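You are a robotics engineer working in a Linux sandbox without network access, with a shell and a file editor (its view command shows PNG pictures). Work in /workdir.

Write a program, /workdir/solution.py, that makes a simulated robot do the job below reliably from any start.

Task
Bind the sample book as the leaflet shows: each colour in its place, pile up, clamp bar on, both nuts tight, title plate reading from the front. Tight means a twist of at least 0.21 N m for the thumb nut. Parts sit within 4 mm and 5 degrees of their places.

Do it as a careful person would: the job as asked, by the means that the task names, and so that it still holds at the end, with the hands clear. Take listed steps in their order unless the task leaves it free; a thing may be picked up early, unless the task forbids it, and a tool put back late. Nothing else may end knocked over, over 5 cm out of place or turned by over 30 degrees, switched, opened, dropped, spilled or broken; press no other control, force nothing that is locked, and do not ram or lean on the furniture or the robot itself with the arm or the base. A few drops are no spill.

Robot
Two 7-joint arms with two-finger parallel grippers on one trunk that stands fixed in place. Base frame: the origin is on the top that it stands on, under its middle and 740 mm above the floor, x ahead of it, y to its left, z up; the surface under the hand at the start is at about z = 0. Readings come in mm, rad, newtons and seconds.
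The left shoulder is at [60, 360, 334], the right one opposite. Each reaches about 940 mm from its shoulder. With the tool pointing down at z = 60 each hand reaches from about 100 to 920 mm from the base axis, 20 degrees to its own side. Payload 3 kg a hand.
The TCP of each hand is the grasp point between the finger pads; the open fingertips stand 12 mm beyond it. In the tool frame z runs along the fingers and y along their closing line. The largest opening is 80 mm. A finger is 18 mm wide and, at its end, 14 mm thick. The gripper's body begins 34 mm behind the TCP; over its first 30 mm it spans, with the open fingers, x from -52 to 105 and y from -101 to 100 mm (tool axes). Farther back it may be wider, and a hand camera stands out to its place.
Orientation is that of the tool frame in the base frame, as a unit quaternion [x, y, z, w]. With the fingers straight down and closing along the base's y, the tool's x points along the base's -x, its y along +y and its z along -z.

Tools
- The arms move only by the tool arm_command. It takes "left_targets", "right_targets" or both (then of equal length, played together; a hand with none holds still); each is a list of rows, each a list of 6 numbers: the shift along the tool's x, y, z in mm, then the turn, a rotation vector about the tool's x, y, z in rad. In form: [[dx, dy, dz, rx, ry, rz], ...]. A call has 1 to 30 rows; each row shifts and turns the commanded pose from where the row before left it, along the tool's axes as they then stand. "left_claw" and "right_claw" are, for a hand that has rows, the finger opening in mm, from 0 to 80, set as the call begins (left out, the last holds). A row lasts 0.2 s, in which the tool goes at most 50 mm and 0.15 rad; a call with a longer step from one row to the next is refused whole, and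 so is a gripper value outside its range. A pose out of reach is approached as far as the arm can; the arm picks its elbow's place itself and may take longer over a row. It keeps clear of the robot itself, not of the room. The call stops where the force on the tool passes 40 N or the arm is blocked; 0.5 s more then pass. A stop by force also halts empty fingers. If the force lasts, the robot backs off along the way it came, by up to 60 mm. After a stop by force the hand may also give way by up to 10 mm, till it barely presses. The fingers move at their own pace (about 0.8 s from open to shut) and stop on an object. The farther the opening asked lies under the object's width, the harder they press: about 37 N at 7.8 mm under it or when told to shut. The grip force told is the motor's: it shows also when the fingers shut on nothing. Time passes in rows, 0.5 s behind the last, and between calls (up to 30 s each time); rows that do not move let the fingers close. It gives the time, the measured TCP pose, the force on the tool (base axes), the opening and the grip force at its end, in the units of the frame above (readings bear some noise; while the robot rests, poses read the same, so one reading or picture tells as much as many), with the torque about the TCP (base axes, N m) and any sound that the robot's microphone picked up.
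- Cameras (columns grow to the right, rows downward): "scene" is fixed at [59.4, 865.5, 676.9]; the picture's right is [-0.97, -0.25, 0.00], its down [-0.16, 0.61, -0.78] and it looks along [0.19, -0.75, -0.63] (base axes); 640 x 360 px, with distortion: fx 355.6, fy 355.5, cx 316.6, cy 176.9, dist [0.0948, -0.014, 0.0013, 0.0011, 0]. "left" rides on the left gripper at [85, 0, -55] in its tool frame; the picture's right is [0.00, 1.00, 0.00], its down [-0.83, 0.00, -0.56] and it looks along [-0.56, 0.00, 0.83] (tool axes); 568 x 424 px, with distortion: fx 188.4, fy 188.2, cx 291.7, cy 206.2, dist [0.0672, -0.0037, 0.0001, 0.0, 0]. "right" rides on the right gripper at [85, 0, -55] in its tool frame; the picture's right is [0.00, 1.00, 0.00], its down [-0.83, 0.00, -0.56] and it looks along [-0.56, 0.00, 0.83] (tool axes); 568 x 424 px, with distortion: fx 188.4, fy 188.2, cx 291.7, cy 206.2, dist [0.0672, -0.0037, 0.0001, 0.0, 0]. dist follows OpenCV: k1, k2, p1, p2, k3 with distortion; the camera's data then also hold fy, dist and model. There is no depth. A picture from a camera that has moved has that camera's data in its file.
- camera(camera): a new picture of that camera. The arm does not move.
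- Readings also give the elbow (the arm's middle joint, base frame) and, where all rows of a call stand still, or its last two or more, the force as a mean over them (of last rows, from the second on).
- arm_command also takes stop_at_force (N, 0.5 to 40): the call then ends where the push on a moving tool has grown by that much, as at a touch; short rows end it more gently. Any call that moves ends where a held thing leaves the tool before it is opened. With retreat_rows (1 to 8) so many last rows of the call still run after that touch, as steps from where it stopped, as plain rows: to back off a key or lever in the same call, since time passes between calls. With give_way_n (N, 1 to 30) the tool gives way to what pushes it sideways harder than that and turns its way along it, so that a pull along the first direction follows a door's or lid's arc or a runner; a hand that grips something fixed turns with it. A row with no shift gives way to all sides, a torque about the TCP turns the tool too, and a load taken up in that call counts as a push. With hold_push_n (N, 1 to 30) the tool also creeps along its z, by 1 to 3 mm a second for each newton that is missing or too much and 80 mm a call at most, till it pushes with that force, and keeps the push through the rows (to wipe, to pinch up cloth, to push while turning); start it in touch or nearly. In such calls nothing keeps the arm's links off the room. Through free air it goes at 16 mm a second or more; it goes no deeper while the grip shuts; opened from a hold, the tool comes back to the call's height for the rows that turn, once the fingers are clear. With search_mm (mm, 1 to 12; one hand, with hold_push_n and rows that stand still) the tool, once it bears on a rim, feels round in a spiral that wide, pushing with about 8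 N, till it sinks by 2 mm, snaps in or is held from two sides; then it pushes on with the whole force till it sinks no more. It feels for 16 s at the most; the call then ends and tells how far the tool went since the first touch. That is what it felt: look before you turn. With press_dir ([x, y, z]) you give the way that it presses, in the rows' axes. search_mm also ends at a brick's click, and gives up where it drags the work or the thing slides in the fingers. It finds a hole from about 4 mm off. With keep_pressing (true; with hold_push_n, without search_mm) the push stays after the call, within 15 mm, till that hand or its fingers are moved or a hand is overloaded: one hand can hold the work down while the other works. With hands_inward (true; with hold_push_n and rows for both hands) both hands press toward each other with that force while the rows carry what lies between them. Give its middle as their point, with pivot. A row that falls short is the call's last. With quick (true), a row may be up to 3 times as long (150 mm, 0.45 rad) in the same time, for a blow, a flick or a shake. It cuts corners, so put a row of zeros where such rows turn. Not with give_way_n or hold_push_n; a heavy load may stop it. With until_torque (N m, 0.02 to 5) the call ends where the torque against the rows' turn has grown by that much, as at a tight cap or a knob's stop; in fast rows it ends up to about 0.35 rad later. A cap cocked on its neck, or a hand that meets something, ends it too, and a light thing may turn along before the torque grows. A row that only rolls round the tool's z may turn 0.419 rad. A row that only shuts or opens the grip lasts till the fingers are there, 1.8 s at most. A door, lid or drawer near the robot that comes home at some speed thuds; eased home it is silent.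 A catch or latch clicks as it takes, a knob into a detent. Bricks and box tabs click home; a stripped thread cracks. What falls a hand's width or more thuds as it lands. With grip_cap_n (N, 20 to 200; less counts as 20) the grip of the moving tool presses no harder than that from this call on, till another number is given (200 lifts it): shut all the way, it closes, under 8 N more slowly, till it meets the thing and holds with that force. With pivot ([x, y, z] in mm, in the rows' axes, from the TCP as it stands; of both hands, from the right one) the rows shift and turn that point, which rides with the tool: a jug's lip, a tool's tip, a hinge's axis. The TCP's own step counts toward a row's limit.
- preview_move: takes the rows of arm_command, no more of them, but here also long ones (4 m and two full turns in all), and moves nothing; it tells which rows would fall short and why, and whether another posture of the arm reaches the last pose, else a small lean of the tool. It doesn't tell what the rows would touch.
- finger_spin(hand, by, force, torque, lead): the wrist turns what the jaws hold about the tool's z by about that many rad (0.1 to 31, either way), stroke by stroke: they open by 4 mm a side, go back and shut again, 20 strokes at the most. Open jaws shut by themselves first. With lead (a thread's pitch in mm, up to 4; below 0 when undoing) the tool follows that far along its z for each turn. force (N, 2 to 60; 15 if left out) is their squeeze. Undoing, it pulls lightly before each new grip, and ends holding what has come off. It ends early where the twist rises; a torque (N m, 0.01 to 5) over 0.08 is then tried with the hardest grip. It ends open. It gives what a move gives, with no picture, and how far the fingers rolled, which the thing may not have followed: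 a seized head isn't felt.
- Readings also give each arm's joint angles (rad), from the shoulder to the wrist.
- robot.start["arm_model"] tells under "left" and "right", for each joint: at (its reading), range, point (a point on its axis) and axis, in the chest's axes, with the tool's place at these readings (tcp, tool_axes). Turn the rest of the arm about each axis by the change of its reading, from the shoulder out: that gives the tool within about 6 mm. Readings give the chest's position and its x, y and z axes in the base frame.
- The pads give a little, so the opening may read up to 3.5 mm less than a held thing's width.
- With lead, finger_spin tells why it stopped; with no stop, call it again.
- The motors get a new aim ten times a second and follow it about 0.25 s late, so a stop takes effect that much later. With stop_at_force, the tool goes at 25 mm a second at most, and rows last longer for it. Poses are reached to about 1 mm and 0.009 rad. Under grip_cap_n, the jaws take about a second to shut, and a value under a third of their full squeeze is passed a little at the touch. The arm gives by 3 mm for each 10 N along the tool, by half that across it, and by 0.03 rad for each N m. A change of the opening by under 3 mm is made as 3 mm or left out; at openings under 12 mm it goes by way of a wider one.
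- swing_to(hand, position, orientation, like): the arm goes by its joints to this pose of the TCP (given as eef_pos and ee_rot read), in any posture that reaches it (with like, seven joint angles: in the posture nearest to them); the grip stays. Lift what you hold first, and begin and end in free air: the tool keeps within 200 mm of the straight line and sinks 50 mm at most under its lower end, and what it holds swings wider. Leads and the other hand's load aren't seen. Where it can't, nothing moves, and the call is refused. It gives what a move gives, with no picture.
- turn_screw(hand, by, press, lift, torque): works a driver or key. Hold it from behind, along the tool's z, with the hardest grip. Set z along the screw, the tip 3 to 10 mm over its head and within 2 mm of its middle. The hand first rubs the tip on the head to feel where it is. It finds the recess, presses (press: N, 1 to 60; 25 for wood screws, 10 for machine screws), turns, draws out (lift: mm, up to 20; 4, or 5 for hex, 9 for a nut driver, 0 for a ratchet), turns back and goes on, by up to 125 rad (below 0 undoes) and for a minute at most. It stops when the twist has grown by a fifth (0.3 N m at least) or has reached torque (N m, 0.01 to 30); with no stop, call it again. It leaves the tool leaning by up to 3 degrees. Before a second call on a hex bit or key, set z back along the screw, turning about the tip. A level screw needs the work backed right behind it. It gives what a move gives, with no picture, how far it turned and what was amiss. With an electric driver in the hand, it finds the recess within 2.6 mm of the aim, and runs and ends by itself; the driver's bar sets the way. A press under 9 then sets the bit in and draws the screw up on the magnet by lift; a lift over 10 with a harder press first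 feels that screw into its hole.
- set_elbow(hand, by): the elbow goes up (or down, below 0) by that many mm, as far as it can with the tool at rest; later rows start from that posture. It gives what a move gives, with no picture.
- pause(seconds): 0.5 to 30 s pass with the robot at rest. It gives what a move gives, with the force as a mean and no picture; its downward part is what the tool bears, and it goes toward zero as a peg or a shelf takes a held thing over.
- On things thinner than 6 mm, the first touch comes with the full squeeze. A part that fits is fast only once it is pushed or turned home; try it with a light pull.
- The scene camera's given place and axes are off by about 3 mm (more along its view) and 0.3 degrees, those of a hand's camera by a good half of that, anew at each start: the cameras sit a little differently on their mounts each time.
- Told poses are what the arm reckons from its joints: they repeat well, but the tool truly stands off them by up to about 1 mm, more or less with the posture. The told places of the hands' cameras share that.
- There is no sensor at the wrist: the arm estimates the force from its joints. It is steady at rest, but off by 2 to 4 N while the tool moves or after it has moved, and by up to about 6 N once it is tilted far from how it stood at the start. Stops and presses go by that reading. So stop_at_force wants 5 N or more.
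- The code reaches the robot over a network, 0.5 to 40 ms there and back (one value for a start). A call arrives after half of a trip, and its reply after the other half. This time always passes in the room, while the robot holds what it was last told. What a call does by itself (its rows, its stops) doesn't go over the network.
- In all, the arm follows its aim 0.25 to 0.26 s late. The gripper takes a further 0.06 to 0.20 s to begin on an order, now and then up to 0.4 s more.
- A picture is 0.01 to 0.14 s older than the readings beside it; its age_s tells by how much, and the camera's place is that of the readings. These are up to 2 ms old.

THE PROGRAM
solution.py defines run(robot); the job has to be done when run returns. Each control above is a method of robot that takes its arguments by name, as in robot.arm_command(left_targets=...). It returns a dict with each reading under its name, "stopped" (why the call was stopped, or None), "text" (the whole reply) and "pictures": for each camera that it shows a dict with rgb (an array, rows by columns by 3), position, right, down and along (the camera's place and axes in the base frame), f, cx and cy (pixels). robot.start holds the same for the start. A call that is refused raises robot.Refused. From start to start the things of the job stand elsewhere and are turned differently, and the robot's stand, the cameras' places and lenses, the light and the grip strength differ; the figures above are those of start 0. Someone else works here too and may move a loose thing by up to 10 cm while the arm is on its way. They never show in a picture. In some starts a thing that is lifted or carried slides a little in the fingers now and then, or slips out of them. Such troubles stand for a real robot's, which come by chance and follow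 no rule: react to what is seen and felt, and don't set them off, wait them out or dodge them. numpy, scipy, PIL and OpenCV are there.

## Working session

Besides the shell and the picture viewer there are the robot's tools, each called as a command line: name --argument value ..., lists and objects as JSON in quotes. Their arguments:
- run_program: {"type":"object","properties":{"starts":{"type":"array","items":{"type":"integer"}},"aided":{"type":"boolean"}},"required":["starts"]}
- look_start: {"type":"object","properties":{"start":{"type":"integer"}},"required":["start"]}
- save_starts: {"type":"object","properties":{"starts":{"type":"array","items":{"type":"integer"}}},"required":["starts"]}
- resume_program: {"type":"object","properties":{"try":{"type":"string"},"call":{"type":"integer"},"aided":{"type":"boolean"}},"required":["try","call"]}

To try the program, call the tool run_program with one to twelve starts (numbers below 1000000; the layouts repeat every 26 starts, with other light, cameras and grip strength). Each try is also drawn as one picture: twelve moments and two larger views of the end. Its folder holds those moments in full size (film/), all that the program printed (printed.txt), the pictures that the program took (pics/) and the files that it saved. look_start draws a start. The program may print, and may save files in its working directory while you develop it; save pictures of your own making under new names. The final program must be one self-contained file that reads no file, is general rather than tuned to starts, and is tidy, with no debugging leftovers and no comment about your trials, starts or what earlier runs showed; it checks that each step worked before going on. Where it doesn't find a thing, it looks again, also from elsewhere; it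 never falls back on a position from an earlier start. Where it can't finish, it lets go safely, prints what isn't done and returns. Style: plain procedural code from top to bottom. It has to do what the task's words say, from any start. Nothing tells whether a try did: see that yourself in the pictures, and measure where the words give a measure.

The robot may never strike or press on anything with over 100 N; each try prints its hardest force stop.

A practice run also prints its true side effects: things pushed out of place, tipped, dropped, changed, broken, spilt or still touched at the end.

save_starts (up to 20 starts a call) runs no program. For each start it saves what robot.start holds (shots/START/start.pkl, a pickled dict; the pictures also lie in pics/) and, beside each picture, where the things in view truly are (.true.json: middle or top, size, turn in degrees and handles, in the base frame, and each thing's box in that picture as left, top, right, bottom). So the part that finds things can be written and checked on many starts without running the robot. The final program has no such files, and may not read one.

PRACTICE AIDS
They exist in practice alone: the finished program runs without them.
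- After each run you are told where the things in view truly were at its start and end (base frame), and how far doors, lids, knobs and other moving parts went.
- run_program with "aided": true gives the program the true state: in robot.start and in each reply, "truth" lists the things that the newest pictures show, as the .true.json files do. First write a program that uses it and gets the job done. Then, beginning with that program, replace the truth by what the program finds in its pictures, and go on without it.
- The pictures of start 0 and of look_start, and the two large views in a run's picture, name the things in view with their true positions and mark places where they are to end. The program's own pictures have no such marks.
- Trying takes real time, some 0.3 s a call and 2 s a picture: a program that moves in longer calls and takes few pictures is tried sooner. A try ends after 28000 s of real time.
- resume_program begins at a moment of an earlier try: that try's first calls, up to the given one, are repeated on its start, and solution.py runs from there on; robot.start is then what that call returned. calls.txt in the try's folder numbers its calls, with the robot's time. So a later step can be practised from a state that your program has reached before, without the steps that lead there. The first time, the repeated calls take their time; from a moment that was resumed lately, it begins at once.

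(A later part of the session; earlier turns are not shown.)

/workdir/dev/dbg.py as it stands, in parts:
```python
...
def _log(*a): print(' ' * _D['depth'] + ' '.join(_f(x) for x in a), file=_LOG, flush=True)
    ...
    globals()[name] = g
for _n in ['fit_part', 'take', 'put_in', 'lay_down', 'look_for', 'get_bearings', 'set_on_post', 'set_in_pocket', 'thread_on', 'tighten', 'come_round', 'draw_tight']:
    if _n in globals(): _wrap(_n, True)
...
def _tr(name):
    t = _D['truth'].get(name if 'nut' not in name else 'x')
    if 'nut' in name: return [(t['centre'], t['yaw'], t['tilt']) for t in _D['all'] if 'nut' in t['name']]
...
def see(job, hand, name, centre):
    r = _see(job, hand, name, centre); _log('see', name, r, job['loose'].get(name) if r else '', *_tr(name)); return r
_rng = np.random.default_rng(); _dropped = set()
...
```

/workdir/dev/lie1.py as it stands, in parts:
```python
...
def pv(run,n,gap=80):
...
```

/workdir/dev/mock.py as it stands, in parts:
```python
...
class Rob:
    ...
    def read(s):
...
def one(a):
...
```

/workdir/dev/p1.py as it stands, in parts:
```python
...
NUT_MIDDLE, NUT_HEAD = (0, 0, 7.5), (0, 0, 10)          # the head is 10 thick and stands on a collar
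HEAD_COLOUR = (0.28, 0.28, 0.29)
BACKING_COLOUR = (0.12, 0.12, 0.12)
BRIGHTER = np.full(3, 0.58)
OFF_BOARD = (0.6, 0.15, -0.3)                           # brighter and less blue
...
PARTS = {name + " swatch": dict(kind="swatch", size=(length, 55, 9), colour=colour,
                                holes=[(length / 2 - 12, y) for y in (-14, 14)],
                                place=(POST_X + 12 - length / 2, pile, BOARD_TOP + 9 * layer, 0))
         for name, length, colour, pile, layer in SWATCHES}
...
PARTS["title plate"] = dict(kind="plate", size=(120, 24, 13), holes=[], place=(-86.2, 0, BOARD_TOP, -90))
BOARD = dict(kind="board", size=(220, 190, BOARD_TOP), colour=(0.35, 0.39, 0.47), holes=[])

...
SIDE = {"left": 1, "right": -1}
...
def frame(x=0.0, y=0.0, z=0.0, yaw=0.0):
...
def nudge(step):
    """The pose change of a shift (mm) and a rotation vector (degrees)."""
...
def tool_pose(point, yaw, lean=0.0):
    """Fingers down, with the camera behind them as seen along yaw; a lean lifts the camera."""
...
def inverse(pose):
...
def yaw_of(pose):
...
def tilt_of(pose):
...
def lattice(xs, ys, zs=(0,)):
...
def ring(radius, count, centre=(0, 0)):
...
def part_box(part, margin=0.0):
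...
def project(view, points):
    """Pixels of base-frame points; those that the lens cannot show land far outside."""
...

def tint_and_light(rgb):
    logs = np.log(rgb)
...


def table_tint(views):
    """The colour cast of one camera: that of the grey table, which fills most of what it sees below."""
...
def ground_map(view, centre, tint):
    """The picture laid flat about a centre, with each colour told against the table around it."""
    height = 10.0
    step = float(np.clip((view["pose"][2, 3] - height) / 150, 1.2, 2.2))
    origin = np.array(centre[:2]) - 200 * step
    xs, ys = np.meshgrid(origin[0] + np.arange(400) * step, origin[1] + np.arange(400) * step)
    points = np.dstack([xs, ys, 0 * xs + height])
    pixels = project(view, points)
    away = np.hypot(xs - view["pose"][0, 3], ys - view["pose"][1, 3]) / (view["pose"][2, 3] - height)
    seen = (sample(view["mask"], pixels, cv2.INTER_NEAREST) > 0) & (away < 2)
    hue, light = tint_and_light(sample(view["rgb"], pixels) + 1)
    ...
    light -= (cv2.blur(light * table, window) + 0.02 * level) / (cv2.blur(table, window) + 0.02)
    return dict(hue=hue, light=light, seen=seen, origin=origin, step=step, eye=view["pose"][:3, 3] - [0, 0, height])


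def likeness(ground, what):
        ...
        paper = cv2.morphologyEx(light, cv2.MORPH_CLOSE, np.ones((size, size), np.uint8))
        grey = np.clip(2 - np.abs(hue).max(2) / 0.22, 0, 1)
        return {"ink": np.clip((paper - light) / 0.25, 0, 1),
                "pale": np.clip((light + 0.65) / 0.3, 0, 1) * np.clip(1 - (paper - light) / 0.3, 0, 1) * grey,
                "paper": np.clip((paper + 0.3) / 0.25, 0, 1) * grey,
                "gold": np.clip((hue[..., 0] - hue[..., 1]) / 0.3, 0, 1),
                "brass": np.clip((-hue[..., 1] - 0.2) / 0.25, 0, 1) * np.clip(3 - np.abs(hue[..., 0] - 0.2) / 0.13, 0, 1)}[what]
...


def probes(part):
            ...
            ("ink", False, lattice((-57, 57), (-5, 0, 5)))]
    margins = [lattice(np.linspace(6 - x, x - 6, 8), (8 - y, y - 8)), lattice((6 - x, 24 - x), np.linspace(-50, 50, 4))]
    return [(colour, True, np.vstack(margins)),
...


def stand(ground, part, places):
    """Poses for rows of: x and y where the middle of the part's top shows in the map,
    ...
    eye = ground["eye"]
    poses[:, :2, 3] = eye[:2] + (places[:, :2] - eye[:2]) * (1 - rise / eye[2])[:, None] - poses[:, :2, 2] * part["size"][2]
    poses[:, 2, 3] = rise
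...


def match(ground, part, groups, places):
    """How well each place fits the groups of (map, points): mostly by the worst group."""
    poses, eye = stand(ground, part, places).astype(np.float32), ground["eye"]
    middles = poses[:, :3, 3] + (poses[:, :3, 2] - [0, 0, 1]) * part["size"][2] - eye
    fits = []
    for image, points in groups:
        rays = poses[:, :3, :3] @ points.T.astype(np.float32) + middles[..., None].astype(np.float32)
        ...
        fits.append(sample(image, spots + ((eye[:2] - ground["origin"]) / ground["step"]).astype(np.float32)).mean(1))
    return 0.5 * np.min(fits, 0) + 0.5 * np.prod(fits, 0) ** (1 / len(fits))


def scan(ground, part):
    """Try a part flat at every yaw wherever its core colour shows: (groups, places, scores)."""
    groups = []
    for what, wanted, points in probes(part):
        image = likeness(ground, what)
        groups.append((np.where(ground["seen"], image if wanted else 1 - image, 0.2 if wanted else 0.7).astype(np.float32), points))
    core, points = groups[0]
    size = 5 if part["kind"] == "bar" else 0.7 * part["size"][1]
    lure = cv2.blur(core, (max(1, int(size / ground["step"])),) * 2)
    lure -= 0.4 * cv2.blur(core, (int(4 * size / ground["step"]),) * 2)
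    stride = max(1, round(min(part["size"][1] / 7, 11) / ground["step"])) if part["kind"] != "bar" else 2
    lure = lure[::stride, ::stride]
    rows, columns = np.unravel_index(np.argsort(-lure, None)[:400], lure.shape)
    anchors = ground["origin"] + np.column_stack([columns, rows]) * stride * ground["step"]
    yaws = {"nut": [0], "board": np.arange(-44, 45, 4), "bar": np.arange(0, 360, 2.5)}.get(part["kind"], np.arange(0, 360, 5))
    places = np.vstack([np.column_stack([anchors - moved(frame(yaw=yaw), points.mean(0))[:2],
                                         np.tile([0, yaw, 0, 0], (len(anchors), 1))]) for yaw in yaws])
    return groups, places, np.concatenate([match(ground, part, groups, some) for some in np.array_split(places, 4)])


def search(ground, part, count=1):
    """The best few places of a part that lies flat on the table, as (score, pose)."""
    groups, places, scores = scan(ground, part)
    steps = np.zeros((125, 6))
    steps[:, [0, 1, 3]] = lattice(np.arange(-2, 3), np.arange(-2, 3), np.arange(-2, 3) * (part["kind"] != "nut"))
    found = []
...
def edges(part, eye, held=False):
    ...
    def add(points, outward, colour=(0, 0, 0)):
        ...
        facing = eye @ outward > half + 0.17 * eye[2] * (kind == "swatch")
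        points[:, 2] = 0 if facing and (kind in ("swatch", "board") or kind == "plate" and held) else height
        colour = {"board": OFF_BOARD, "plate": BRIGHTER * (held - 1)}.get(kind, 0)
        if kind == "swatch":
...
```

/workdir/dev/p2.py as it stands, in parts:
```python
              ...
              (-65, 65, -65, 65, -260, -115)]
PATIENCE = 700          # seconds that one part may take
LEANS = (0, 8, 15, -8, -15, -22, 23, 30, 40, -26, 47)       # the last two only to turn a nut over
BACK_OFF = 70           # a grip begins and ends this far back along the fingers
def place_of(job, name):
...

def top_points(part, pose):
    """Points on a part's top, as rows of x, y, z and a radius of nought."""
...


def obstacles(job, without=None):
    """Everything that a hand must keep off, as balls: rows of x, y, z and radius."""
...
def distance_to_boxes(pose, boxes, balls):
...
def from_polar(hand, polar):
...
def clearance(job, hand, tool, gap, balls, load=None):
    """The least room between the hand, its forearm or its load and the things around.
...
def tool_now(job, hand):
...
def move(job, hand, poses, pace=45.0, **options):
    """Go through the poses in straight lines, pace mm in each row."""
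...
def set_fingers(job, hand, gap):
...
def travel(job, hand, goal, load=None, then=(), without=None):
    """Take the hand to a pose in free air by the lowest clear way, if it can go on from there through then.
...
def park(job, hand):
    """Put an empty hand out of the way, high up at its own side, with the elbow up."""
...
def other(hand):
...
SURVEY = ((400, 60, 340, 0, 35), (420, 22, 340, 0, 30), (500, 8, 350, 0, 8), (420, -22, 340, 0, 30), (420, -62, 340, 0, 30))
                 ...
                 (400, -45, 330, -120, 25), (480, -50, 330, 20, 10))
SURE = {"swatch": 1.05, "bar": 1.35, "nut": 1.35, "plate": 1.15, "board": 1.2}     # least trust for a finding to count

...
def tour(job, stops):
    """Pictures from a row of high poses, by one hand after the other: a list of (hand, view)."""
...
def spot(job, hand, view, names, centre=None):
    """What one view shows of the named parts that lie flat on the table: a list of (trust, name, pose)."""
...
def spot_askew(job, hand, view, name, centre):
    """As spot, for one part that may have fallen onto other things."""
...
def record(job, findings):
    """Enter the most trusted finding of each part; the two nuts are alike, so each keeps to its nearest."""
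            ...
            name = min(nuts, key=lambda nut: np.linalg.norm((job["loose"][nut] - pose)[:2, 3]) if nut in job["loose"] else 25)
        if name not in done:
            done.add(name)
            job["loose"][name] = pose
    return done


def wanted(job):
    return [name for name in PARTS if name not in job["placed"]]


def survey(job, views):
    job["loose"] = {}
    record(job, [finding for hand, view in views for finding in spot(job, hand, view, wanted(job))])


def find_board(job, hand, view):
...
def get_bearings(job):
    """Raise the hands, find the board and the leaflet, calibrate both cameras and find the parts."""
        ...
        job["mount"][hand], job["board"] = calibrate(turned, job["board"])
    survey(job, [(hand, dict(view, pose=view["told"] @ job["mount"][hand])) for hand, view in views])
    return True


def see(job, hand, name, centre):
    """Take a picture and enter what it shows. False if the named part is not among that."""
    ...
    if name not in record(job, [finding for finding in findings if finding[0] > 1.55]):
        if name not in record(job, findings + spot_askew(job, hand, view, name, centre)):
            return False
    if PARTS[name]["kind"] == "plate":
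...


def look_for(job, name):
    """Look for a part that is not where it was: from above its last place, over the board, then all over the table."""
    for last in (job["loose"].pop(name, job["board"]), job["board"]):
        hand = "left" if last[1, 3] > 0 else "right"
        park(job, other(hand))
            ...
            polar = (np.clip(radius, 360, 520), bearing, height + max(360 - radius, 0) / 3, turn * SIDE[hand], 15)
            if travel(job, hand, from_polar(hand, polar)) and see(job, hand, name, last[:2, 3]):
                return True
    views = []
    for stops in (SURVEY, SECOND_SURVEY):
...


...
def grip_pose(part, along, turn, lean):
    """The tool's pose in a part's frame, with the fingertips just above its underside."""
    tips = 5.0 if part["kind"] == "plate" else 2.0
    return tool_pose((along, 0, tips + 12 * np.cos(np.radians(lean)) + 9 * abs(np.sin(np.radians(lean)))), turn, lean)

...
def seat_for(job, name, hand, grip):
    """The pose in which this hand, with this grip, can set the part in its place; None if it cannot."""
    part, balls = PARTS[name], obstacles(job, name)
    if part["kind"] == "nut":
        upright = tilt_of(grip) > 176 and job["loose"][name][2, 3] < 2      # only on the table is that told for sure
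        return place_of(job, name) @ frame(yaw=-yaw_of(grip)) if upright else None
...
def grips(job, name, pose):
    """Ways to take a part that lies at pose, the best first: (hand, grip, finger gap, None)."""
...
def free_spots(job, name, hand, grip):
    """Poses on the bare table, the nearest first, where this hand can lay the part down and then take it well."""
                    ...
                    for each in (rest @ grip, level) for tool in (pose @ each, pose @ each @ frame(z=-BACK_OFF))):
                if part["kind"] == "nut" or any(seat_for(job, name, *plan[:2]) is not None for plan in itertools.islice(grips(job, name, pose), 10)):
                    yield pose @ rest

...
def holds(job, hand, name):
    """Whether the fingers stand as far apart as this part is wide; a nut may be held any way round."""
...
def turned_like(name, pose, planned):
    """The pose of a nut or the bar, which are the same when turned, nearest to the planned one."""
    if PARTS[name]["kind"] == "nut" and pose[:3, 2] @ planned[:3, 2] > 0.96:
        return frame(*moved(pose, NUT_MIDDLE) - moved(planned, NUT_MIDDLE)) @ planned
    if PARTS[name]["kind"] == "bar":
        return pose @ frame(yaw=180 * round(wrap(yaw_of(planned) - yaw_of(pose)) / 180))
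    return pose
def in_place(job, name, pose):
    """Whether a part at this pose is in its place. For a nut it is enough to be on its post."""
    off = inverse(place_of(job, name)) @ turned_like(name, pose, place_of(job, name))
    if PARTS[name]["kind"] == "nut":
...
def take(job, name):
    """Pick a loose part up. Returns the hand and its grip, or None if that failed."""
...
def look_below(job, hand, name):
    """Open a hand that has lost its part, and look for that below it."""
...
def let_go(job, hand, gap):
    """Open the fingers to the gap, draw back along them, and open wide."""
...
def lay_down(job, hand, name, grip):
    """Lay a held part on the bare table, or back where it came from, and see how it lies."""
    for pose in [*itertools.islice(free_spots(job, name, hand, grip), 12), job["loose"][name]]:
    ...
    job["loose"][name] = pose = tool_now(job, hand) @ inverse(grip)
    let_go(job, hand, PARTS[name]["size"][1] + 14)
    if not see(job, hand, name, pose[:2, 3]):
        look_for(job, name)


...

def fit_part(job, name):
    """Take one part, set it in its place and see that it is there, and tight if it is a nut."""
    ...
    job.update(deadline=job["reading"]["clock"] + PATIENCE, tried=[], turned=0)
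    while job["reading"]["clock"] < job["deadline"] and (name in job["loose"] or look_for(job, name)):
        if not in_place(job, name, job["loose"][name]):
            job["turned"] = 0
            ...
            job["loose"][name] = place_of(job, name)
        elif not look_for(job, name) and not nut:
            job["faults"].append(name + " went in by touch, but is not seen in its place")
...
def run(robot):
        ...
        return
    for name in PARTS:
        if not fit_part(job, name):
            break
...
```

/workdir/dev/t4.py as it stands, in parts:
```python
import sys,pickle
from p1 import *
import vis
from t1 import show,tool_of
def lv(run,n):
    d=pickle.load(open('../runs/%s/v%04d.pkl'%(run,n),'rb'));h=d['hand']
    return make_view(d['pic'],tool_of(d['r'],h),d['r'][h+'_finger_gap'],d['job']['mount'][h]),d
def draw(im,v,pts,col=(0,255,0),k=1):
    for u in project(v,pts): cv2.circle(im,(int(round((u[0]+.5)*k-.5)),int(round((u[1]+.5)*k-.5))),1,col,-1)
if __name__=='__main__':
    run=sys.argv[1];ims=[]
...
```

View /workdir/dev/a.png

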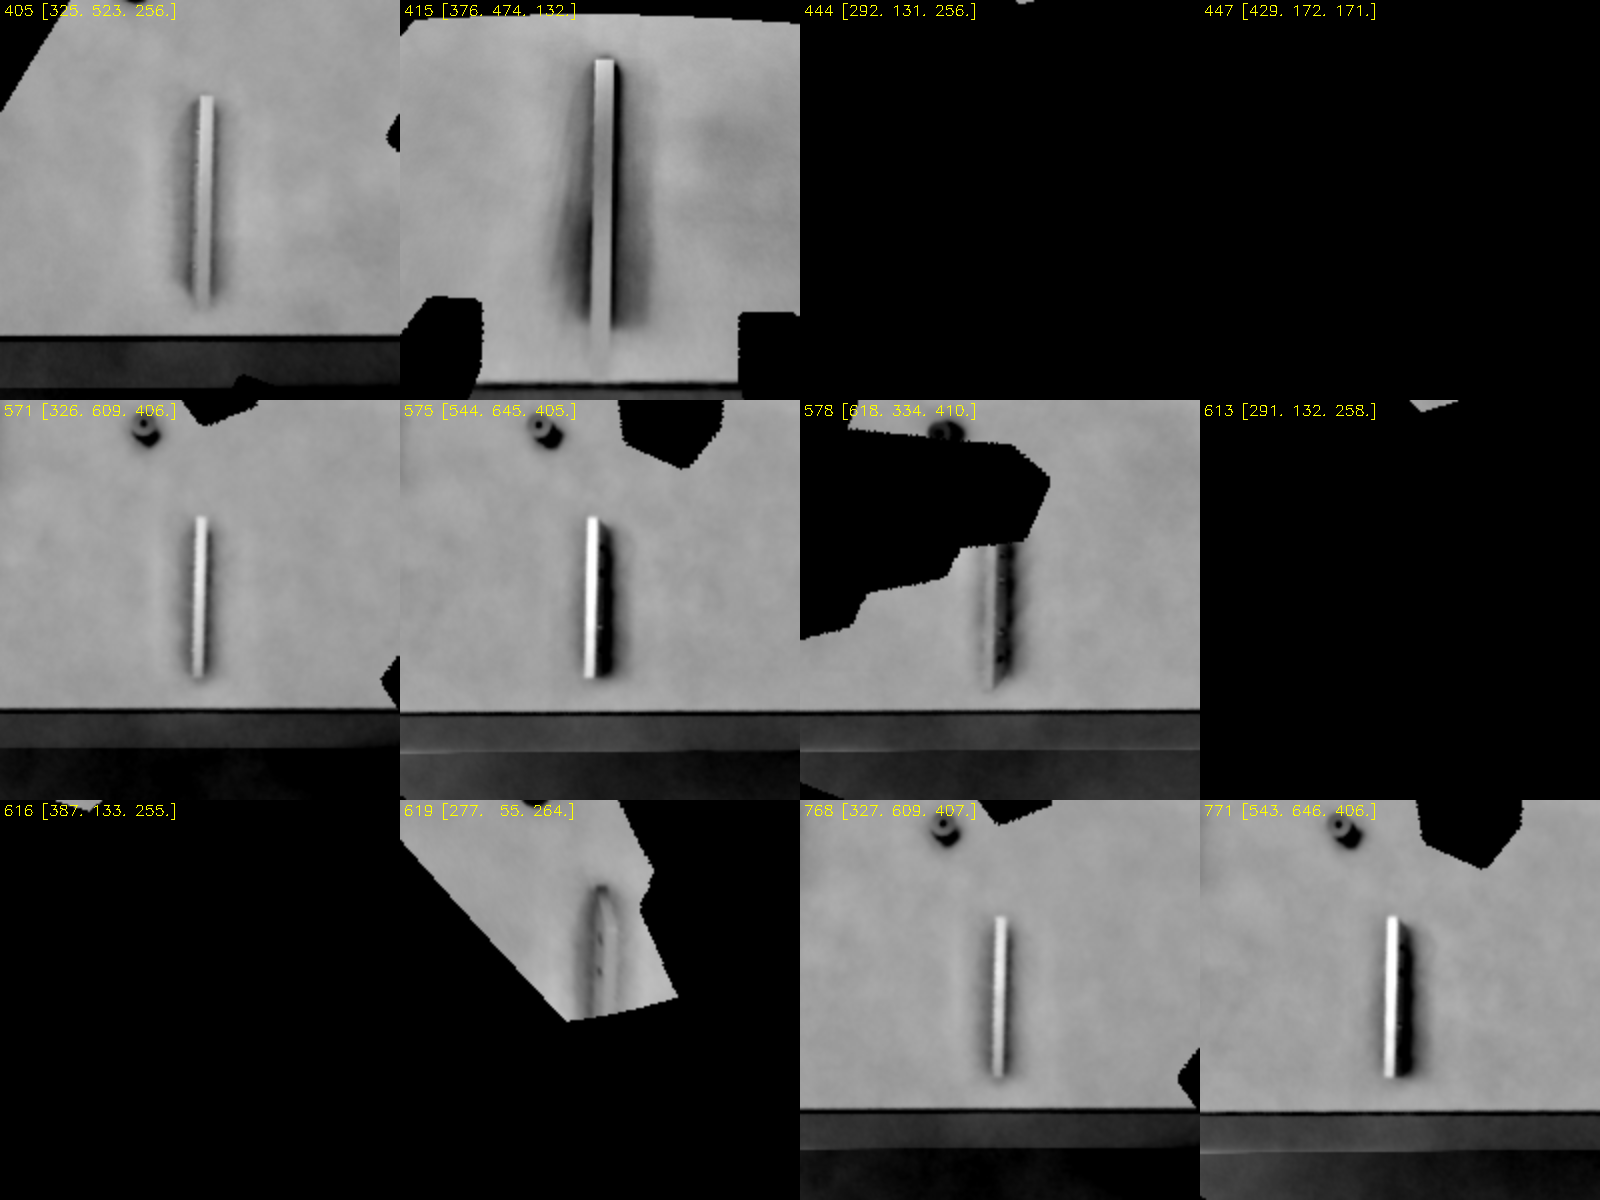

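```bash
cd /workdir/dev; cat > ed1.py <<'E'
def sub(s,a,b,n=1):
    assert s.count(a)==n,(s.count(a),a)
    return s.replace(a,b)
s=open('p1_034.bak').read()
s=sub(s,'''HEAD_COLOUR = (0.28, 0.28, 0.29)
''','''HEAD_COLOUR = (0.28, 0.28, 0.29)
BACK_COLOUR = (0.24, 0.245, 0.26)
''')
s=sub(s,'''BOARD = dict(kind="board",''','''STEPS = tuple(PARTS)

# A part that has fallen may lie face down or stand on its edge. Each such lie goes by a name of its own.
for _name in STEPS:
    _kind, (_length, _width, _height) = PARTS[_name]["kind"], PARTS[_name]["size"]
    if _kind in ("swatch", "plate"):
        PARTS[_name + " face down"] = dict(kind=_kind + " back", size=(_length, _width, _height), holes=[], step=_name)
    if _kind in ("bar", "plate"):
        PARTS[_name + " on edge"] = dict(kind="edge", size=(_length, _height, _width), holes=[], step=_name)
BOARD = dict(kind="board",''')
s=sub(s,'''        grey = np.clip(2 - np.abs(hue).max(2) / 0.22, 0, 1)
''','''        flanks = cv2.morphologyEx(light, cv2.MORPH_OPEN, np.ones((2 * size - 3,) * 2, np.uint8))
        grey = np.clip(2 - np.abs(hue).max(2) / 0.22, 0, 1)
''')
s=sub(s,'''                "gold": np.clip(''','''                "ridge": np.clip((light - flanks) / 0.14, 0, 1) * np.clip((light + 0.5) / 0.25, 0, 1) * grey,
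                "cream": np.clip((hue[..., 0] - hue[..., 1] - 0.04) / 0.06, 0, 1) * np.clip((light + 0.25) / 0.2, 0, 1) * grey,
                "gold": np.clip(''')
s=sub(s,'''    margins = [lattice(''','''    face = lattice(np.linspace(6 - x, x - 6, 8), (-0.6 * y, 0, 0.6 * y))
    around = [lattice(np.linspace(8 - x, x - 8, 5), (-y - 14, y + 14)), lattice((-x - 14, x + 14), (-0.6 * y, 0, 0.6 * y))]
    if part["kind"] == "swatch back":
        return [(BACK_COLOUR, True, face)] + [(BACK_COLOUR, False, points) for points in around] + [
            ("gold", False, np.vstack([ring(4.5, 4, (end, -14)), ring(4.5, 4, (end, 14))])) for end in (12 - x, x - 12)]
    if part["kind"] == "plate back":
        return [("cream", True, face), ("ink", False, face)] + [("cream", False, points) for points in around]
    if part["kind"] == "edge":
        return [("ridge", True, points) for points in np.split(lattice(np.linspace(8 - x, x - 8, 12), (-2, 2)), 3)] + [
            ("ridge", False, points) for points in around]
    margins = [lattice(''')
s=sub(s,'''def stand(ground, part, places):''','''def overhang(part):
    """How far a part's top stands above the map when it is on the table; only a part on edge counts as tall."""
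    return part["size"][2] - MAP_HEIGHT if part["kind"] == "edge" else 0


def stand(ground, part, places):''')
s=sub(s,'''(1 - rise / eye[2])[:, None]''','''(1 - (rise + overhang(part)) / eye[2])[:, None]''')
s=sub(s,'''    poses[:, :2, 3] = eye[:2] + (places[:, :2] - eye[:2]) * (1 - (rise + overhang(part)) / eye[2])[:, None] - poses[:, :2, 2] * part["size"][2]
''','''    tops = eye[:2] + (places[:, :2] - eye[:2]) * (1 - (rise + overhang(part)) / eye[2])[:, None]
    poses[:, :2, 3] = tops - poses[:, :2, 2] * part["size"][2]
''')
s=sub(s,'''def match(ground, part, groups, places):
    """How well each place fits the groups of (map, points): mostly by the worst group."""
    poses, eye = stand(ground, part, places).astype(np.float32), ground["eye"]
    middles = poses[:, :3, 3] + (poses[:, :3, 2] - [0, 0, 1]) * part["size"][2] - eye
    fits = []
''','''def group_fits(ground, part, groups, poses):
    """How well each of the groups of (map, points) fits at each pose."""
    poses, eye = poses.astype(np.float32), ground["eye"]
    middles = poses[:, :3, 3] + poses[:, :3, 2] * part["size"][2] - [0, 0, part["size"][2] - overhang(part)] - eye
    fits = []
''')
s=sub(s,'''    return 0.5 * np.min(fits, 0) + 0.5''','''    return np.array(fits)


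def match(ground, part, groups, places):
    """How well each place fits the groups: mostly by the worst of them."""
    fits = group_fits(ground, part, groups, stand(ground, part, places))
    return 0.5 * np.min(fits, 0) + 0.5''')
s=sub(s,'''def scan(ground, part):
    """Try a part flat at every yaw wherever its core colour shows: (groups, places, scores)."""
    groups = []
''','''def probe_maps(ground, part):
    """The part's probes as groups of (map, points); what is out of sight speaks a little against it."""
    groups = []
''')
s=sub(s,'''    core, points = groups[0]
''','''    return groups


def scan(ground, part):
    """Try a part flat at every yaw wherever its core colour shows: (groups, places, scores)."""
    groups, slim = probe_maps(ground, part), part["kind"] in ("bar", "edge")
    core, points = groups[0]
''')
s=sub(s,'''size = 5 if part["kind"] == "bar" else''','''size = 5 if slim else''')
s=sub(s,'''    stride = max(1, round(min(part["size"][1] / 7, 11) / ground["step"])) if part["kind"] != "bar" else 2
''','''    stride = 2 if slim else max(1, round(min(part["size"][1] / 7, 11) / ground["step"]))
''')
s=sub(s,'''{"nut": [0], "board": np.arange(-44, 45, 4), "bar": np.arange(0, 360, 2.5)}.get(part["kind"], np.arange(0, 360, 5))''','''{"nut": [0], "board": np.arange(-44, 45, 4)}.get(part["kind"], np.arange(0, 360, 2.5 if slim else 5))''')
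s=sub(s,'''    height = 10.0
    step = float(np.clip((view["pose"][2, 3] - height) / 150, 1.2, 2.2))
''','''    eye = view["pose"][:3, 3] - [0, 0, MAP_HEIGHT]
    step = float(np.clip(eye[2] / 150, 1.2, 2.2))
''')
s=sub(s,'''    points = np.dstack([xs, ys, 0 * xs + height])
    pixels = project(view, points)
    away = np.hypot(xs - view["pose"][0, 3], ys - view["pose"][1, 3]) / (view["pose"][2, 3] - height)
''','''    pixels = project(view, np.dstack([xs, ys, 0 * xs + MAP_HEIGHT]))
    away = np.hypot(xs - eye[0], ys - eye[1]) / eye[2]
''')
s=sub(s,'''eye=view["pose"][:3, 3] - [0, 0, height])''','''eye=eye)''')
s=sub(s,'''def tint_and_light(rgb):''','''MAP_HEIGHT = 10.0       # pictures are laid flat at about the height of the parts' tops


def tint_and_light(rgb):''')
s=sub(s,'''(kind in ("swatch", "board") or kind''','''(kind in ("swatch", "swatch back", "board") or kind''')
s=sub(s,'''"plate": BRIGHTER * (held - 1)}''','''"plate": BRIGHTER * (held - 1), "plate back": -BRIGHTER, "edge": -BRIGHTER}''')
open('p1.py','w').write(s)

s=open('p2_034.bak').read()
s=sub(s,'PATIENCE = 700 ','PATIENCE = 1000')
s=sub(s,'''def top_points(part, pose):''','''def lies_of(name):
    """The names of all the ways in which this same part may lie, face up first."""
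    step = PARTS[name].get("step", name)
    return [lie for lie, part in PARTS.items() if part.get("step", lie) == step]


def lie_now(job, name):
    """The name of the lie in which this part was last seen; None if it is missing."""
    return next((lie for lie in lies_of(name) if lie in job["loose"]), None)


def top_points(part, pose):''')
s=sub(s,'''"board": 1.2}     # least trust for a finding to count''','''"board": 1.2,       # least trust for a finding to count
        "swatch back": 1.3, "plate back": 1.3, "edge": 1.3}''')
s=sub(s,'''        if name not in done:
            done.add(name)
            job["loose"][name] = pose
''','''        if done.isdisjoint(lies_of(name)):
            done.add(name)
            job["loose"].pop(lie_now(job, name), None)
            job["loose"][name] = pose
''')
s=sub(s,'''for name in PARTS if name not in job["placed"]]


def survey(job, views):
    job["loose"] = {}
    record(job, [finding for hand, view in views for finding in spot(job, hand, view, wanted(job))])
''','''for name in STEPS if name not in job["placed"]]


def survey(job, views, names):
    job["loose"] = {}
    record(job, [finding for hand, view in views for finding in spot(job, hand, view, names)])
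''')
s=sub(s,'''for hand, view in views])
    return True''','''for hand, view in views], STEPS)
    return True''')
s=sub(s,'''        if name not in record(job, findings + spot_askew(job, hand, view, name, centre)):
''','''        findings += spot(job, hand, view, lies_of(name)[1:], centre)
        findings += [finding for lie in lies_of(name) for finding in spot_askew(job, hand, view, lie, centre)]
        if name not in record(job, findings):
''')
s=sub(s,'''    """Look for a part that is not where it was: from above its last place, over the board, then all over the table."""
    for last in (job["loose"].pop(name, job["board"]), job["board"]):''','''    """Look for a part that is not where it was: from above its last place, over the board, then all over the table.
    False if it is not found, or is found lying another way."""
    for last in (job["loose"].pop(lie_now(job, name), job["board"]), job["board"]):''')
s=sub(s,'''            if travel(job, hand, from_polar(hand, polar)) and see(job, hand, name, last[:2, 3]):
                return True
''','''            if travel(job, hand, from_polar(hand, polar)) and (see(job, hand, name, last[:2, 3]) or lie_now(job, name)):
                return name in job["loose"]
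''')
s=sub(s,'''        survey(job, views)
        if name in job["loose"]:
            return True
    return False
''','''        survey(job, views, wanted(job) + lies_of(name)[1:])
        if lie_now(job, name):
            break
    return name in job["loose"]
''')
s=sub(s,'''    tips = 5.0 if part["kind"] == "plate" else 2.0
''','''    tips = {"plate": 5.0, "edge": 10.0}.get(part["kind"], 2.0)
''')
s=sub(s,'''    part, balls = PARTS[name], obstacles(job, name)
    if part["kind"] == "nut":
        upright''','''    if name not in STEPS:
        return None
    part, balls = PARTS[name], obstacles(job, name)
    if part["kind"] == "nut":
        upright''')
s=sub(s,'''                if part["kind"] == "nut" or any(seat_for(job, name, *plan[:2]) is not None for plan in itertools.islice(grips(job, name, pose), 10)):
''','''                if part["kind"] == "nut" or name not in STEPS or any(
                        seat_for(job, name, *plan[:2]) is not None for plan in itertools.islice(grips(job, name, pose), 10)):
''')
s=sub(s,'''    """The pose of a nut or the bar, which are the same when turned, nearest to the planned one."""''','''    """The pose of a part that looks the same when turned, nearest to the planned one."""''')
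s=sub(s,'''    if PARTS[name]["kind"] == "bar":
        return pose @ frame(yaw=180''','''    if PARTS[name]["kind"] == "bar" or name not in STEPS:
        return pose @ frame(yaw=180''')
s=sub(s,'''    off = inverse(place_of(job, name)) @ turned_like''','''    if name not in STEPS:
        return False
    off = inverse(place_of(job, name)) @ turned_like''')
s=sub(s,'''    """Lay a held part on the bare table, or back where it came from, and see how it lies."""''','''    """Lay a held part on the bare table, or back where it came from, and see how it lies. One on edge is pushed over."""''')
s=sub(s,'''    let_go(job, hand, PARTS[name]["size"][1] + 14)
    if not see(job, hand, name, pose[:2, 3]):
        look_for(job, name)
''','''    if PARTS[name]["kind"] == "edge":
        topple(job, hand, name, pose)
    let_go(job, hand, PARTS[name]["size"][1] + 14)
    if not see(job, hand, name, pose[:2, 3]):
        look_for(job, name)


def topple(job, hand, name, pose):
    """Open the fingers a little about a part on edge, and push its top over to the side with more room."""
    gap, balls = PARTS[name]["size"][1] + 14, obstacles(job, name)
    high = frame(z=10 - pose[2, 3]) @ tool_now(job, hand)
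    end = max((high @ frame(y=side * 27) for side in (1, -1)), key=lambda tool: clearance(job, hand, tool, gap, balls))
    set_fingers(job, hand, gap)
    move(job, hand, [high, end], 4, stop_at_force=8)


def hand_over(job, hand, name, grip):
    """Pass a part that is held face down to the other hand, which takes it from the opposite side.
    Returns the hand that holds it then, the name of its lie in that hand, and the grip."""
    part, taker, face_up = PARTS[name], other(hand), lies_of(name)[0]
    height, turn = part["size"][2], 180 * round(yaw_of(grip) / 180)
    pose = tool_pose((380, 0, 300), -90 * SIDE[hand], -90) @ inverse(tool_pose((0, 0, height / 2), turn))
    new_grip = grip_pose(PARTS[face_up], grip[0, 3] - np.copysign(28, grip[0, 3]), turn, 0)
    tools = {hand: pose @ grip, taker: pose @ nudge([0, 0, height, 180, 0, 0]) @ new_grip}
    ways = {each: [tool_pose((380, 290 * side, 260), -90 * side), tool_pose((380, 160 * side, 260), -90 * side, -45),
                   tools[each] @ frame(z=-BACK_OFF), tools[each]] for each, side in SIDE.items()}
    passed = False
    if (travel(job, hand, ways[hand][0], (part, inverse(grip)), ways[hand][1:], name)
            and travel(job, taker, ways[taker][0], then=ways[taker][1:])):
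        if (move(job, hand, ways[hand][1:], 30) and holds(job, hand, name) and move(job, taker, ways[taker][1:3], 30)
                and move(job, taker, ways[taker][3:], 5, stop_at_force=8)):
            set_fingers(job, taker, 0)
            passed = holds(job, taker, name)
        set_fingers(job, hand if passed else taker, 80)
        for each in (hand, taker) if passed else (taker, hand):
            nearest = np.argmin([np.linalg.norm(tool - tool_now(job, each)) for tool in ways[each][:3]])
            move(job, each, ways[each][nearest::-1], 30)
    park(job, hand if passed else taker)
    if not passed:
        return hand, name, grip
    job["loose"][face_up] = job["loose"].pop(name)
    return taker, face_up, new_grip


def turn_up(job, name):
    """Take a part that lies face down or stands on its edge, and lay it down another way up."""
    hand, grip = take(job, name) or (None, None)
    if hand is None:
        return
    if PARTS[name]["kind"] != "edge" and tilt_of(grip) > 163:       # a slanting grip leaves no room for other fingers
        hand, name, grip = hand_over(job, hand, name, grip)
    if holds(job, hand, name):
        lay_down(job, hand, name, grip)
    else:
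        look_below(job, hand, name)
''')
s=sub(s,'''    while job["reading"]["clock"] < job["deadline"] and (name in job["loose"] or look_for(job, name)):
        if not in_place''','''    while job["reading"]["clock"] < job["deadline"] and located(job, name):
        if name not in job["loose"]:
            turn_up(job, lie_now(job, name))
            continue
        if not in_place''')
s=sub(s,'''        elif not look_for(job, name) and not nut:''','''        elif not look_for(job, name) and lie_now(job, name) is None and not nut:''')
s=sub(s,'''def fit_part(job, name):''','''def located(job, name):
    """Whether it is known where a part lies, whichever way up, after looking for it if need be."""
    if lie_now(job, name) is None:
        look_for(job, name)
    return lie_now(job, name) is not None


def fit_part(job, name):''')
s=sub(s,'''    for name in PARTS:
        if not fit_part''','''    for name in STEPS:
        if not fit_part''')
open('p2.py','w').write(s)
E
diff p1.py p1_034.bak && diff p2.py p2_034.bak && python3 ed1.py && grep -n "PARTS" dbg.py mock.py | head -30; cat mock.py | head -70; cat held.py | head -30
```

```text
dbg.py:42:        n = [n for n in PARTS if PARTS[n] is part][0]
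dbg.py:56:    if _DROP and name not in _dropped and list(PARTS).index(name) > _D.get('hard', -1) and holds(job, hand, name):
dbg.py:60:            if _travel(job, hand, goal, (PARTS[name], inverse(grip)), without=name):
dbg.py:100:    r = _gb(job); _log({k: 0 for k in job}, 'loose', len(job['loose']), 'missing', [n for n in PARTS if n not in job['loose']], job['board'], job['leaflet'])
dbg.py:101:    if r and _DROP: _D['hard'] = max([i for i, n in enumerate(PARTS) if n in job['loose'] and next(grips(job, n, job['loose'][n]), None) is None], default=-1)
mock.py:34:        pose=job['loose'][name]; part=PARTS[name]; half=np.array(part['size'])/2; tips=moved(p[1],[(0,0,12)] if not p[2] else [(0,47,12),(0,-47,12)]); tip=min(tips,key=lambda t:np.linalg.norm((t-np.clip(t,-half,half))[:2])+99*(t[:2]@p[3][:2]>0 and np.linalg.norm((t+p[3]-np.clip(t+p[3],-half,half))[:2])>np.linalg.norm((t-np.clip(t,-half,half))[:2])))
mock.py:42:    if not travel(job,hand,viewing_pose(job,seat@grip,seat),(PARTS[name],inverse(grip)),without=name): W['ev'].append('NOWAY'); return None
mock.py:56:    for name in PARTS:
mock.py:63:                if distance_to_boxes(p,[(*part_box(PARTS[name])[:4],0,40)],b)>8 and (np.abs(p[:2,3]-job['table'])<(310,540)).all(): job['loose'][name]=p; break
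exec(open("plan.py").read().split("if __name__")[0])
import contextlib, sys, copy
class Rob:
    class Refused(Exception): pass
    def __init__(s):
        s.T={h:from_polar(h,(400,62*SIDE[h],340,0,0)) for h in SIDE}; s.gap={h:80. for h in SIDE}; s.t=0
    def read(s):
        r={'stopped':None,'clock':s.t}
        for h in SIDE:
            r[h+'_eef_pos']=s.T[h][:3,3].copy(); r[h+'_ee_rot']=Rotation.from_matrix(s.T[h][:3,:3]).as_quat(); r[h+'_finger_gap']=s.gap[h]; r[h+'_elbow']=[0,0,650]
        return r
    def arm_command(s,**k):
        for h in SIDE:
            for row in k.get(h+'_targets',[]): s.T[h]=s.T[h]@nudge([*row[:3],*np.degrees(row[3:])]); s.t+=0.2
            if h+'_claw' in k: s.gap[h]=k[h+'_claw']
        s.t+=0.8; return s.read()
    def preview_move(s,**k): return {'text':'every row is in reach'}
W={}
def holds(job,hand,name): return True
def upside_down(*a): return False
def see(job,hand,name,centre):
    job['reading']['clock']+=1
    if W.get('shove') is not None and W['seen']:
        job['loose'][name]=W.pop('shove')
    W['seen']=True
    return True
def look_for(job,name):
    W['ev'].append('lookfor'); job['robot'].t+=60; job['reading']=job['robot'].read(); return True
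_rf=reach_for
def reach_for(job,name,h):
    p=_rf(job,name,h); W['seen']=False; W['shove']=None
    if p is None: W['ev'].append('NOPLAN'); return p
    if p[3] is not None:
        pose=job['loose'][name]; part=PARTS[name]; half=np.array(part['size'])/2; tips=moved(p[1],[(0,0,12)] if not p[2] else [(0,47,12),(0,-47,12)]); tip=min(tips,key=lambda t:np.linalg.norm((t-np.clip(t,-half,half))[:2])+99*(t[:2]@p[3][:2]>0 and np.linalg.norm((t+p[3]-np.clip(t+p[3],-half,half))[:2])>np.linalg.norm((t-np.clip(t,-half,half))[:2])))
        c=np.clip(tip,-half,half)*('nut' not in name); c[2]=0; d=np.linalg.norm(p[3])
        W['shove']=shoved(part,pose,c,p[3]/d,int(d-6))[-1]; W['ev'].append('shove%s%s(%.0f,%.0f)'%(p[0][0],'O' if p[2] else '',*W['shove'][:2,3]))
    else: W['ev'].append(p[0][0])
    return p
def line_up(job,hand,name,grip):
    seat=seat_for(job,name,hand,grip)
    if seat is None: return None
    if not travel(job,hand,viewing_pose(job,seat@grip,seat),(PARTS[name],inverse(grip)),without=name): W['ev'].append('NOWAY'); return None
    return grip,seat
def _lower(job,hand,name,grip,seat): return move(job,hand,[seat@grip])
set_on_post=set_in_pocket=thread_on=_lower
def tighten(*a): return True
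def sits(job,hand,name): return any(travel(job, hand, tool_pose((*job["board"][:2, 3], height), yaw * SIDE[hand])) for yaw, height in ((0, 165), (-70, 165), (40, 165), (-30, 260)))
def board_views(job,hand): return iter(())
_ld=lay_down
def lay_down(job,hand,name,grip):
    _ld(job,hand,name,grip); p=job['loose'][name]
    job['loose'][name]=frame(*(moved(p,NUT_MIDDLE) if 'nut' in name else p[:3,3])[:2],0,yaw_of(p)); W['ev'].append('lay(%.0f,%.0f)'%tuple(p[:2,3]))
def one(a):
    s,seed=a; rng=np.random.default_rng(s*1000+seed)
    job=make_job(26+s); job.update(robot=Rob(),faults=[],tried=[],deadline=0); job['reading']=job['robot'].read(); out=[]; t0=time.time()
    for name in PARTS:
        W['ev']=[]
        if name not in job['loose']: job['placed'][name]=place_of(job,name); continue
        if seed and rng.random()<0.35:
            for _ in range(30):
                a=rng.uniform(0,6.283); r=rng.uniform(30,100); p=frame(r*np.cos(a),r*np.sin(a))@job['loose'][name]@frame(yaw=rng.uniform(-30,30))
                b=obstacles(job,name); b[:,3]=b[:,3].clip(0,85)
                if distance_to_boxes(p,[(*part_box(PARTS[name])[:4],0,40)],b)>8 and (np.abs(p[:2,3]-job['table'])<(310,540)).all(): job['loose'][name]=p; break
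        p=job['loose'][name]
        ok=fit_part(job,name)
        if len(W['ev'])>(1 if not seed else 4) or not ok: out.append('%s%s(%.0f,%.0f,y%.0f): %s'%('' if ok else 'FAIL ',name.split()[0],*p[:2,3],yaw_of(p),' '.join(W['ev'][:12])))
        job['loose'].pop(name,None); job['placed'][name]=place_of(job,name)
    return 'L%d/%d %.0fs '%(s,seed,time.time()-t0)+' | '.join(out)
if __name__=='__main__':
    import multiprocessing as mp
"""collect held pictures + check pictures from runs: (run, n, name, grip)"""
import re,glob,pickle,sys
from t4 import *
import p1
exec(open('p2.py').read())
def parse_pose(s):
    m=re.match(r'\[(\S+) (\S+) (\S+) y(\S+) t(\S+)\]',s);x,y,z,a,t=map(float,m.groups());return tool_pose((x,y,z),a,t)
def cases(pattern):
    out=[]
    for run in sorted(glob.glob('../runs/'+pattern)):
        L=open(run+'/log.txt').read().split('\n');name=grip=None
        for i,l in enumerate(L):
            m=re.match(r' *>put_in (\w+) (.*) (\[.*\]) #',l)
            if m: name,grip=m.group(2),parse_pose(m.group(3));first=True
            if re.match(r' *put_in ->',l): name=None
            m=re.match(r' *pic (\d+)',l)
            if m and name and first: out.append((run.split('/')[-1],int(m.group(1)),name,grip));first=False
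    return out
def truth_of(d,name,near=None):
    ts=[t for t in d['truth'] or [] if t['name']==name or 'nut' in name and 'nut' in t['name']]
    if near is not None: ts.sort(key=lambda t:np.linalg.norm(np.array(t['centre'])-near))
    return ts[0] if ts else None
if __name__=='__main__':
  E=[]
  for run,n,name,grip in cases(sys.argv[1]):
    if len(sys.argv)>2 and sys.argv[2] not in name: continue
    v,d=lv(run,n);part=PARTS[name];nom=v['tool']@inverse(grip)
    t=truth_of(d,name,nom[:3,3]);tb=truth_of(d,'sample board')
    if t is None or tb is None: continue
    job=dict(d['job']);pose=fit_held(v,name,grip)
```

```bash
cd /workdir/dev; python3 - <<'E'
s=open('p2.py').read()
s=s.replace('''def topple(job, hand, name, pose):''','''def topple(job, hand, name):''').replace('topple(job, hand, name, pose)','topple(job, hand, name)').replace('high = frame(z=10 - pose[2, 3]) @ tool_now(job, hand)','high = frame(z=10) @ tool_now(job, hand)')
open('p2.py','w').write(s)
s=open('dbg.py').read()
s=s.replace("[n for n in PARTS if n not in job['loose']]","[n for n in STEPS if n not in job['loose']]").replace("enumerate(PARTS)","enumerate(STEPS)").replace("'come_round', 'draw_tight']","'come_round', 'draw_tight', 'turn_up', 'hand_over', 'topple']")
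s=s.replace("t = _D['truth'].get(name if 'nut' not in name else 'x')","t = _D['truth'].get(lies_of(name)[0] if name in PARTS else name)")
s=s.replace("_log('see', name, r, job['loose'].get(name) if r else '', *_tr(name))","l = lie_now(job, name); _log('see', name, r, l if l != name else '', job['loose'].get(l) if r or l != name else '', *_tr(name))")
s=s.replace("if _DROP and name not in _dropped and list(PARTS).index(name)","if _DROP and name not in _dropped and list(PARTS).index(name)")
open('dbg.py','w').write(s)
s=open('mock.py').read().replace('for name in PARTS:','for name in STEPS:'); open('mock.py','w').write(s)
E
cat > x7.py <<'E'


def _spill(job, name, rng):
    """Experiment: let a part fall out of a rolled hand."""
    job['tried'] = []
    hand, grip = take(job, name) or (None, None)
    if not hand: return
    balls = obstacles(job, name)
    for pose in itertools.islice(free_spots(job, name, hand, grip), 0, 200, 3):
        if distance_to_boxes(pose, [(*part_box(PARTS[name])[:5], 90)], balls) < 50: continue
        up = frame(z=125) @ pose @ grip
        for sign in (1, -1):
            roll = sign * (rng.uniform(72, 88) if 'swatch' not in name else 100)
            way = [up @ nudge([0, 0, 0, roll * k, 0, 0]) for k in (0.25, 0.5, 0.75, 1)]
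            way.append(frame(z=112 - way[-1][2, 3]) @ way[-1]) if 'swatch' not in name else None
            if min(clearance(job, hand, t, 80, balls) for t in way) > 6 and travel(job, hand, up, (PARTS[name], inverse(grip)), way, name):
                move(job, hand, way, 20, stop_at_force=15)
                set_fingers(job, hand, 80)
                move(job, hand, [frame(z=40) @ t for t in way[::-1]] + [frame(z=40) @ up], 30)
                _log('SPILLED', name, roll)
                job['loose'][name] = pose
                look_for(job, name)
                return
    lay_down(job, hand, name, grip)


def run(robot):
    job = dict(robot=robot, reading=robot.start, mount={hand: np.eye(4) for hand in SIDE}, tint={},
               board=None, leaflet=None, table=None, loose={}, placed={}, faults=[], tried=[], turned=0, deadline=1e9)
    get_bearings(job)
    rng = np.random.default_rng()
    names = ["title plate", "clamp bar", ["yellow swatch", "black swatch", "brown swatch", "blue swatch"][int(job['table'][1] / 50) % 4]]
    for name in names:
        for _ in range(3):
            job['deadline'] = job['reading']['clock'] + 200
            if name in job['loose']: _spill(job, name, rng)
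    views = tour(job, SURVEY)
    keep = dict(job['loose'])
    survey(job, views, wanted(job) + [l for n in names for l in lies_of(n)[1:]])
    for n in names: _log('SURVEYED', n, lie_now(job, n), job['loose'].get(lie_now(job, n)), 'before', [(l, keep[l]) for l in lies_of(n) if l in keep])
    job['loose'] = {**{k: v for k, v in job['loose'].items() if lies_of(k)[0] not in names}, **{k: v for k, v in keep.items() if lies_of(k)[0] in names}}
    for name in names:
        job.update(deadline=job['reading']['clock'] + 300, tried=[])
        while job['reading']['clock'] < job['deadline'] and located(job, name) and name not in job['loose']:
            turn_up(job, lie_now(job, name))
        print(name, '->', lie_now(job, name))
    for hand in SIDE: park(job, hand)
E
OMP_NUM_THREADS=1 timeout 300 python3 mock.py "[0]" | tail -30 | cut -c1-150; cat > lie2.py <<'E'
from lie1 import *
exec(open('p2.py').read())
run='038_start131'
tint=table_tint([pv(run,n)[0] for n in (15,18,22,25,28)])
job=dict(board=frame(340,85,0,0),leaflet=frame(533,85),table=np.array([340,85.]),placed={},loose={},tint={'left':tint})
for n in (393,405,408,412,415,418,421,424,427,430,434,437,441,571,575,578,619,768,771):
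    v,h=pv(run,n)
    job['loose']={'clamp bar':frame(380,560,0,-89)}
    c=np.array([371,562.])
    o=[]
    for lie in lies_of('clamp bar'):
        for tag,f in (('flat',spot(job,h,v,[lie],c)),('askew',spot_askew(job,h,v,lie,c))):
            if f:
                t,nm,p=max(f,key=lambda e:e[0]); o.append('%s %s %.2f (%.0f %.0f %.0f y%.0f t%.0f)'%(nm[6:],tag,t,*p[:3,3],yaw_of(p),tilt_of(p)))
    print(n,' | '.join(o))
E
python3 lie2.py
```

```text
L0/0 2s 
L1/0 2s 
L2/0 3s purple(201,450,y175): l lay(354,510) l | first(198,551,y-95): l lay(240,637) l
L3/0 2s 
L4/0 2s 
L5/0 28s beige(592,-254,y-17): shoverO(569,-331) r
L6/0 3s first(337,415,y148): l lay(386,412) l
L7/0 4s second(307,-440,y-108): r lay(379,-445) r | title(404,-530,y-2): r lay(401,-491) r
L8/0 2s 
L9/0 11s purple(198,341,y67): shover(187,296) r
L10/0 2s 
L11/0 3s first(350,381,y103): l lay(390,377) l | title(218,-439,y-124): r lay(379,-445) r
L12/0 2s 
L13/0 2s second(272,-429,y163): r lay(337,-540) r
L14/0 3s second(212,-423,y81): r lay(368,-478) r | title(435,-548,y19): r lay(448,-557) r
L15/0 13s first(265,410,y51): r lay(182,94) r | title(246,-379,y-73): shovel(294,-364) l
L16/0 16s yellow(194,-272,y103): shovel(199,-206) l
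L17/0 4s grey(384,-56,y0): r lay(634,-390) r
L18/0 2s purple(157,486,y-93): l lay(178,668) l
L19/0 2s second(247,-454,y66): r lay(354,-510) r
L20/0 2s 
L21/0 13s purple(230,385,y-73): shover(270,407) l | first(224,523,y87): l lay(293,593) l
L22/0 19s yellow(106,57,y-65): shover(151,78) r
L23/0 4s purple(159,449,y100): l lay(386,412) l | first(284,402,y-124): l lay(386,412) l
L24/0 4s first(303,415,y148): l lay(379,445) l
L25/0 21s red(618,482,y19): shovel(602,529) l
393 bar flat 1.87 (386 560 0 y-89 t0) | bar askew 1.42 (386 560 0 y-89 t0)
405 bar askew 1.07 (373 559 44 y-86 t13)
408 bar on edge flat 1.44 (372 564 0 y91 t0) | bar on edge askew 1.60 (372 563 6 y-89 t2)
412 bar askew 1.09 (380 559 8 y-89 t3) | bar on edge askew 1.26 (365 558 18 y87 t14)
415 
418 bar askew 1.12 (377 559 17 y-87 t9) | bar on edge askew 1.67 (365 559 19 y-94 t16)
421 bar on edge flat 1.51 (372 563 0 y-90 t0) | bar on edge askew 1.56 (369 556 12 y-90 t7)
424 bar askew 1.10 (377 554 24 y91 t5) | bar on edge flat 1.89 (371 559 0 y91 t0) | bar on edge askew 1.66 (364 559 18 y86 t17)
427 bar on edge flat 1.50 (372 563 0 y91 t0) | bar on edge askew 1.65 (374 557 7 y92 t3)
430 bar on edge askew 1.16 (366 559 15 y-93 t14)
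434 bar on edge flat 1.94 (368 561 0 y-89 t0) | bar on edge askew 1.67 (368 561 7 y92 t7)
437 
441 bar on edge flat 1.97 (367 564 0 y-89 t0) | bar on edge askew 1.69 (368 565 4 y91 t5)
571 bar askew 1.07 (372 566 60 y-88 t15) | bar on edge flat 1.98 (368 559 0 y-89 t0) | bar on edge askew 1.69 (368 560 4 y-88 t3)
575 bar on edge flat 2.00 (367 561 0 y91 t0) | bar on edge askew 1.70 (367 561 0 y-89 t0)
578 
619 
768 bar askew 1.20 (368 569 69 y94 t18) | bar on edge flat 2.00 (368 559 0 y91 t0) | bar on edge askew 1.70 (368 559 0 y-89 t0)
771 bar on edge flat 1.98 (366 561 0 y-89 t0) | bar on edge askew 1.69 (366 561 0 y91 t0)
```

```bash
cd /workdir; python3 dev/build.py extra=x7.py
```

```text
(no output)
```

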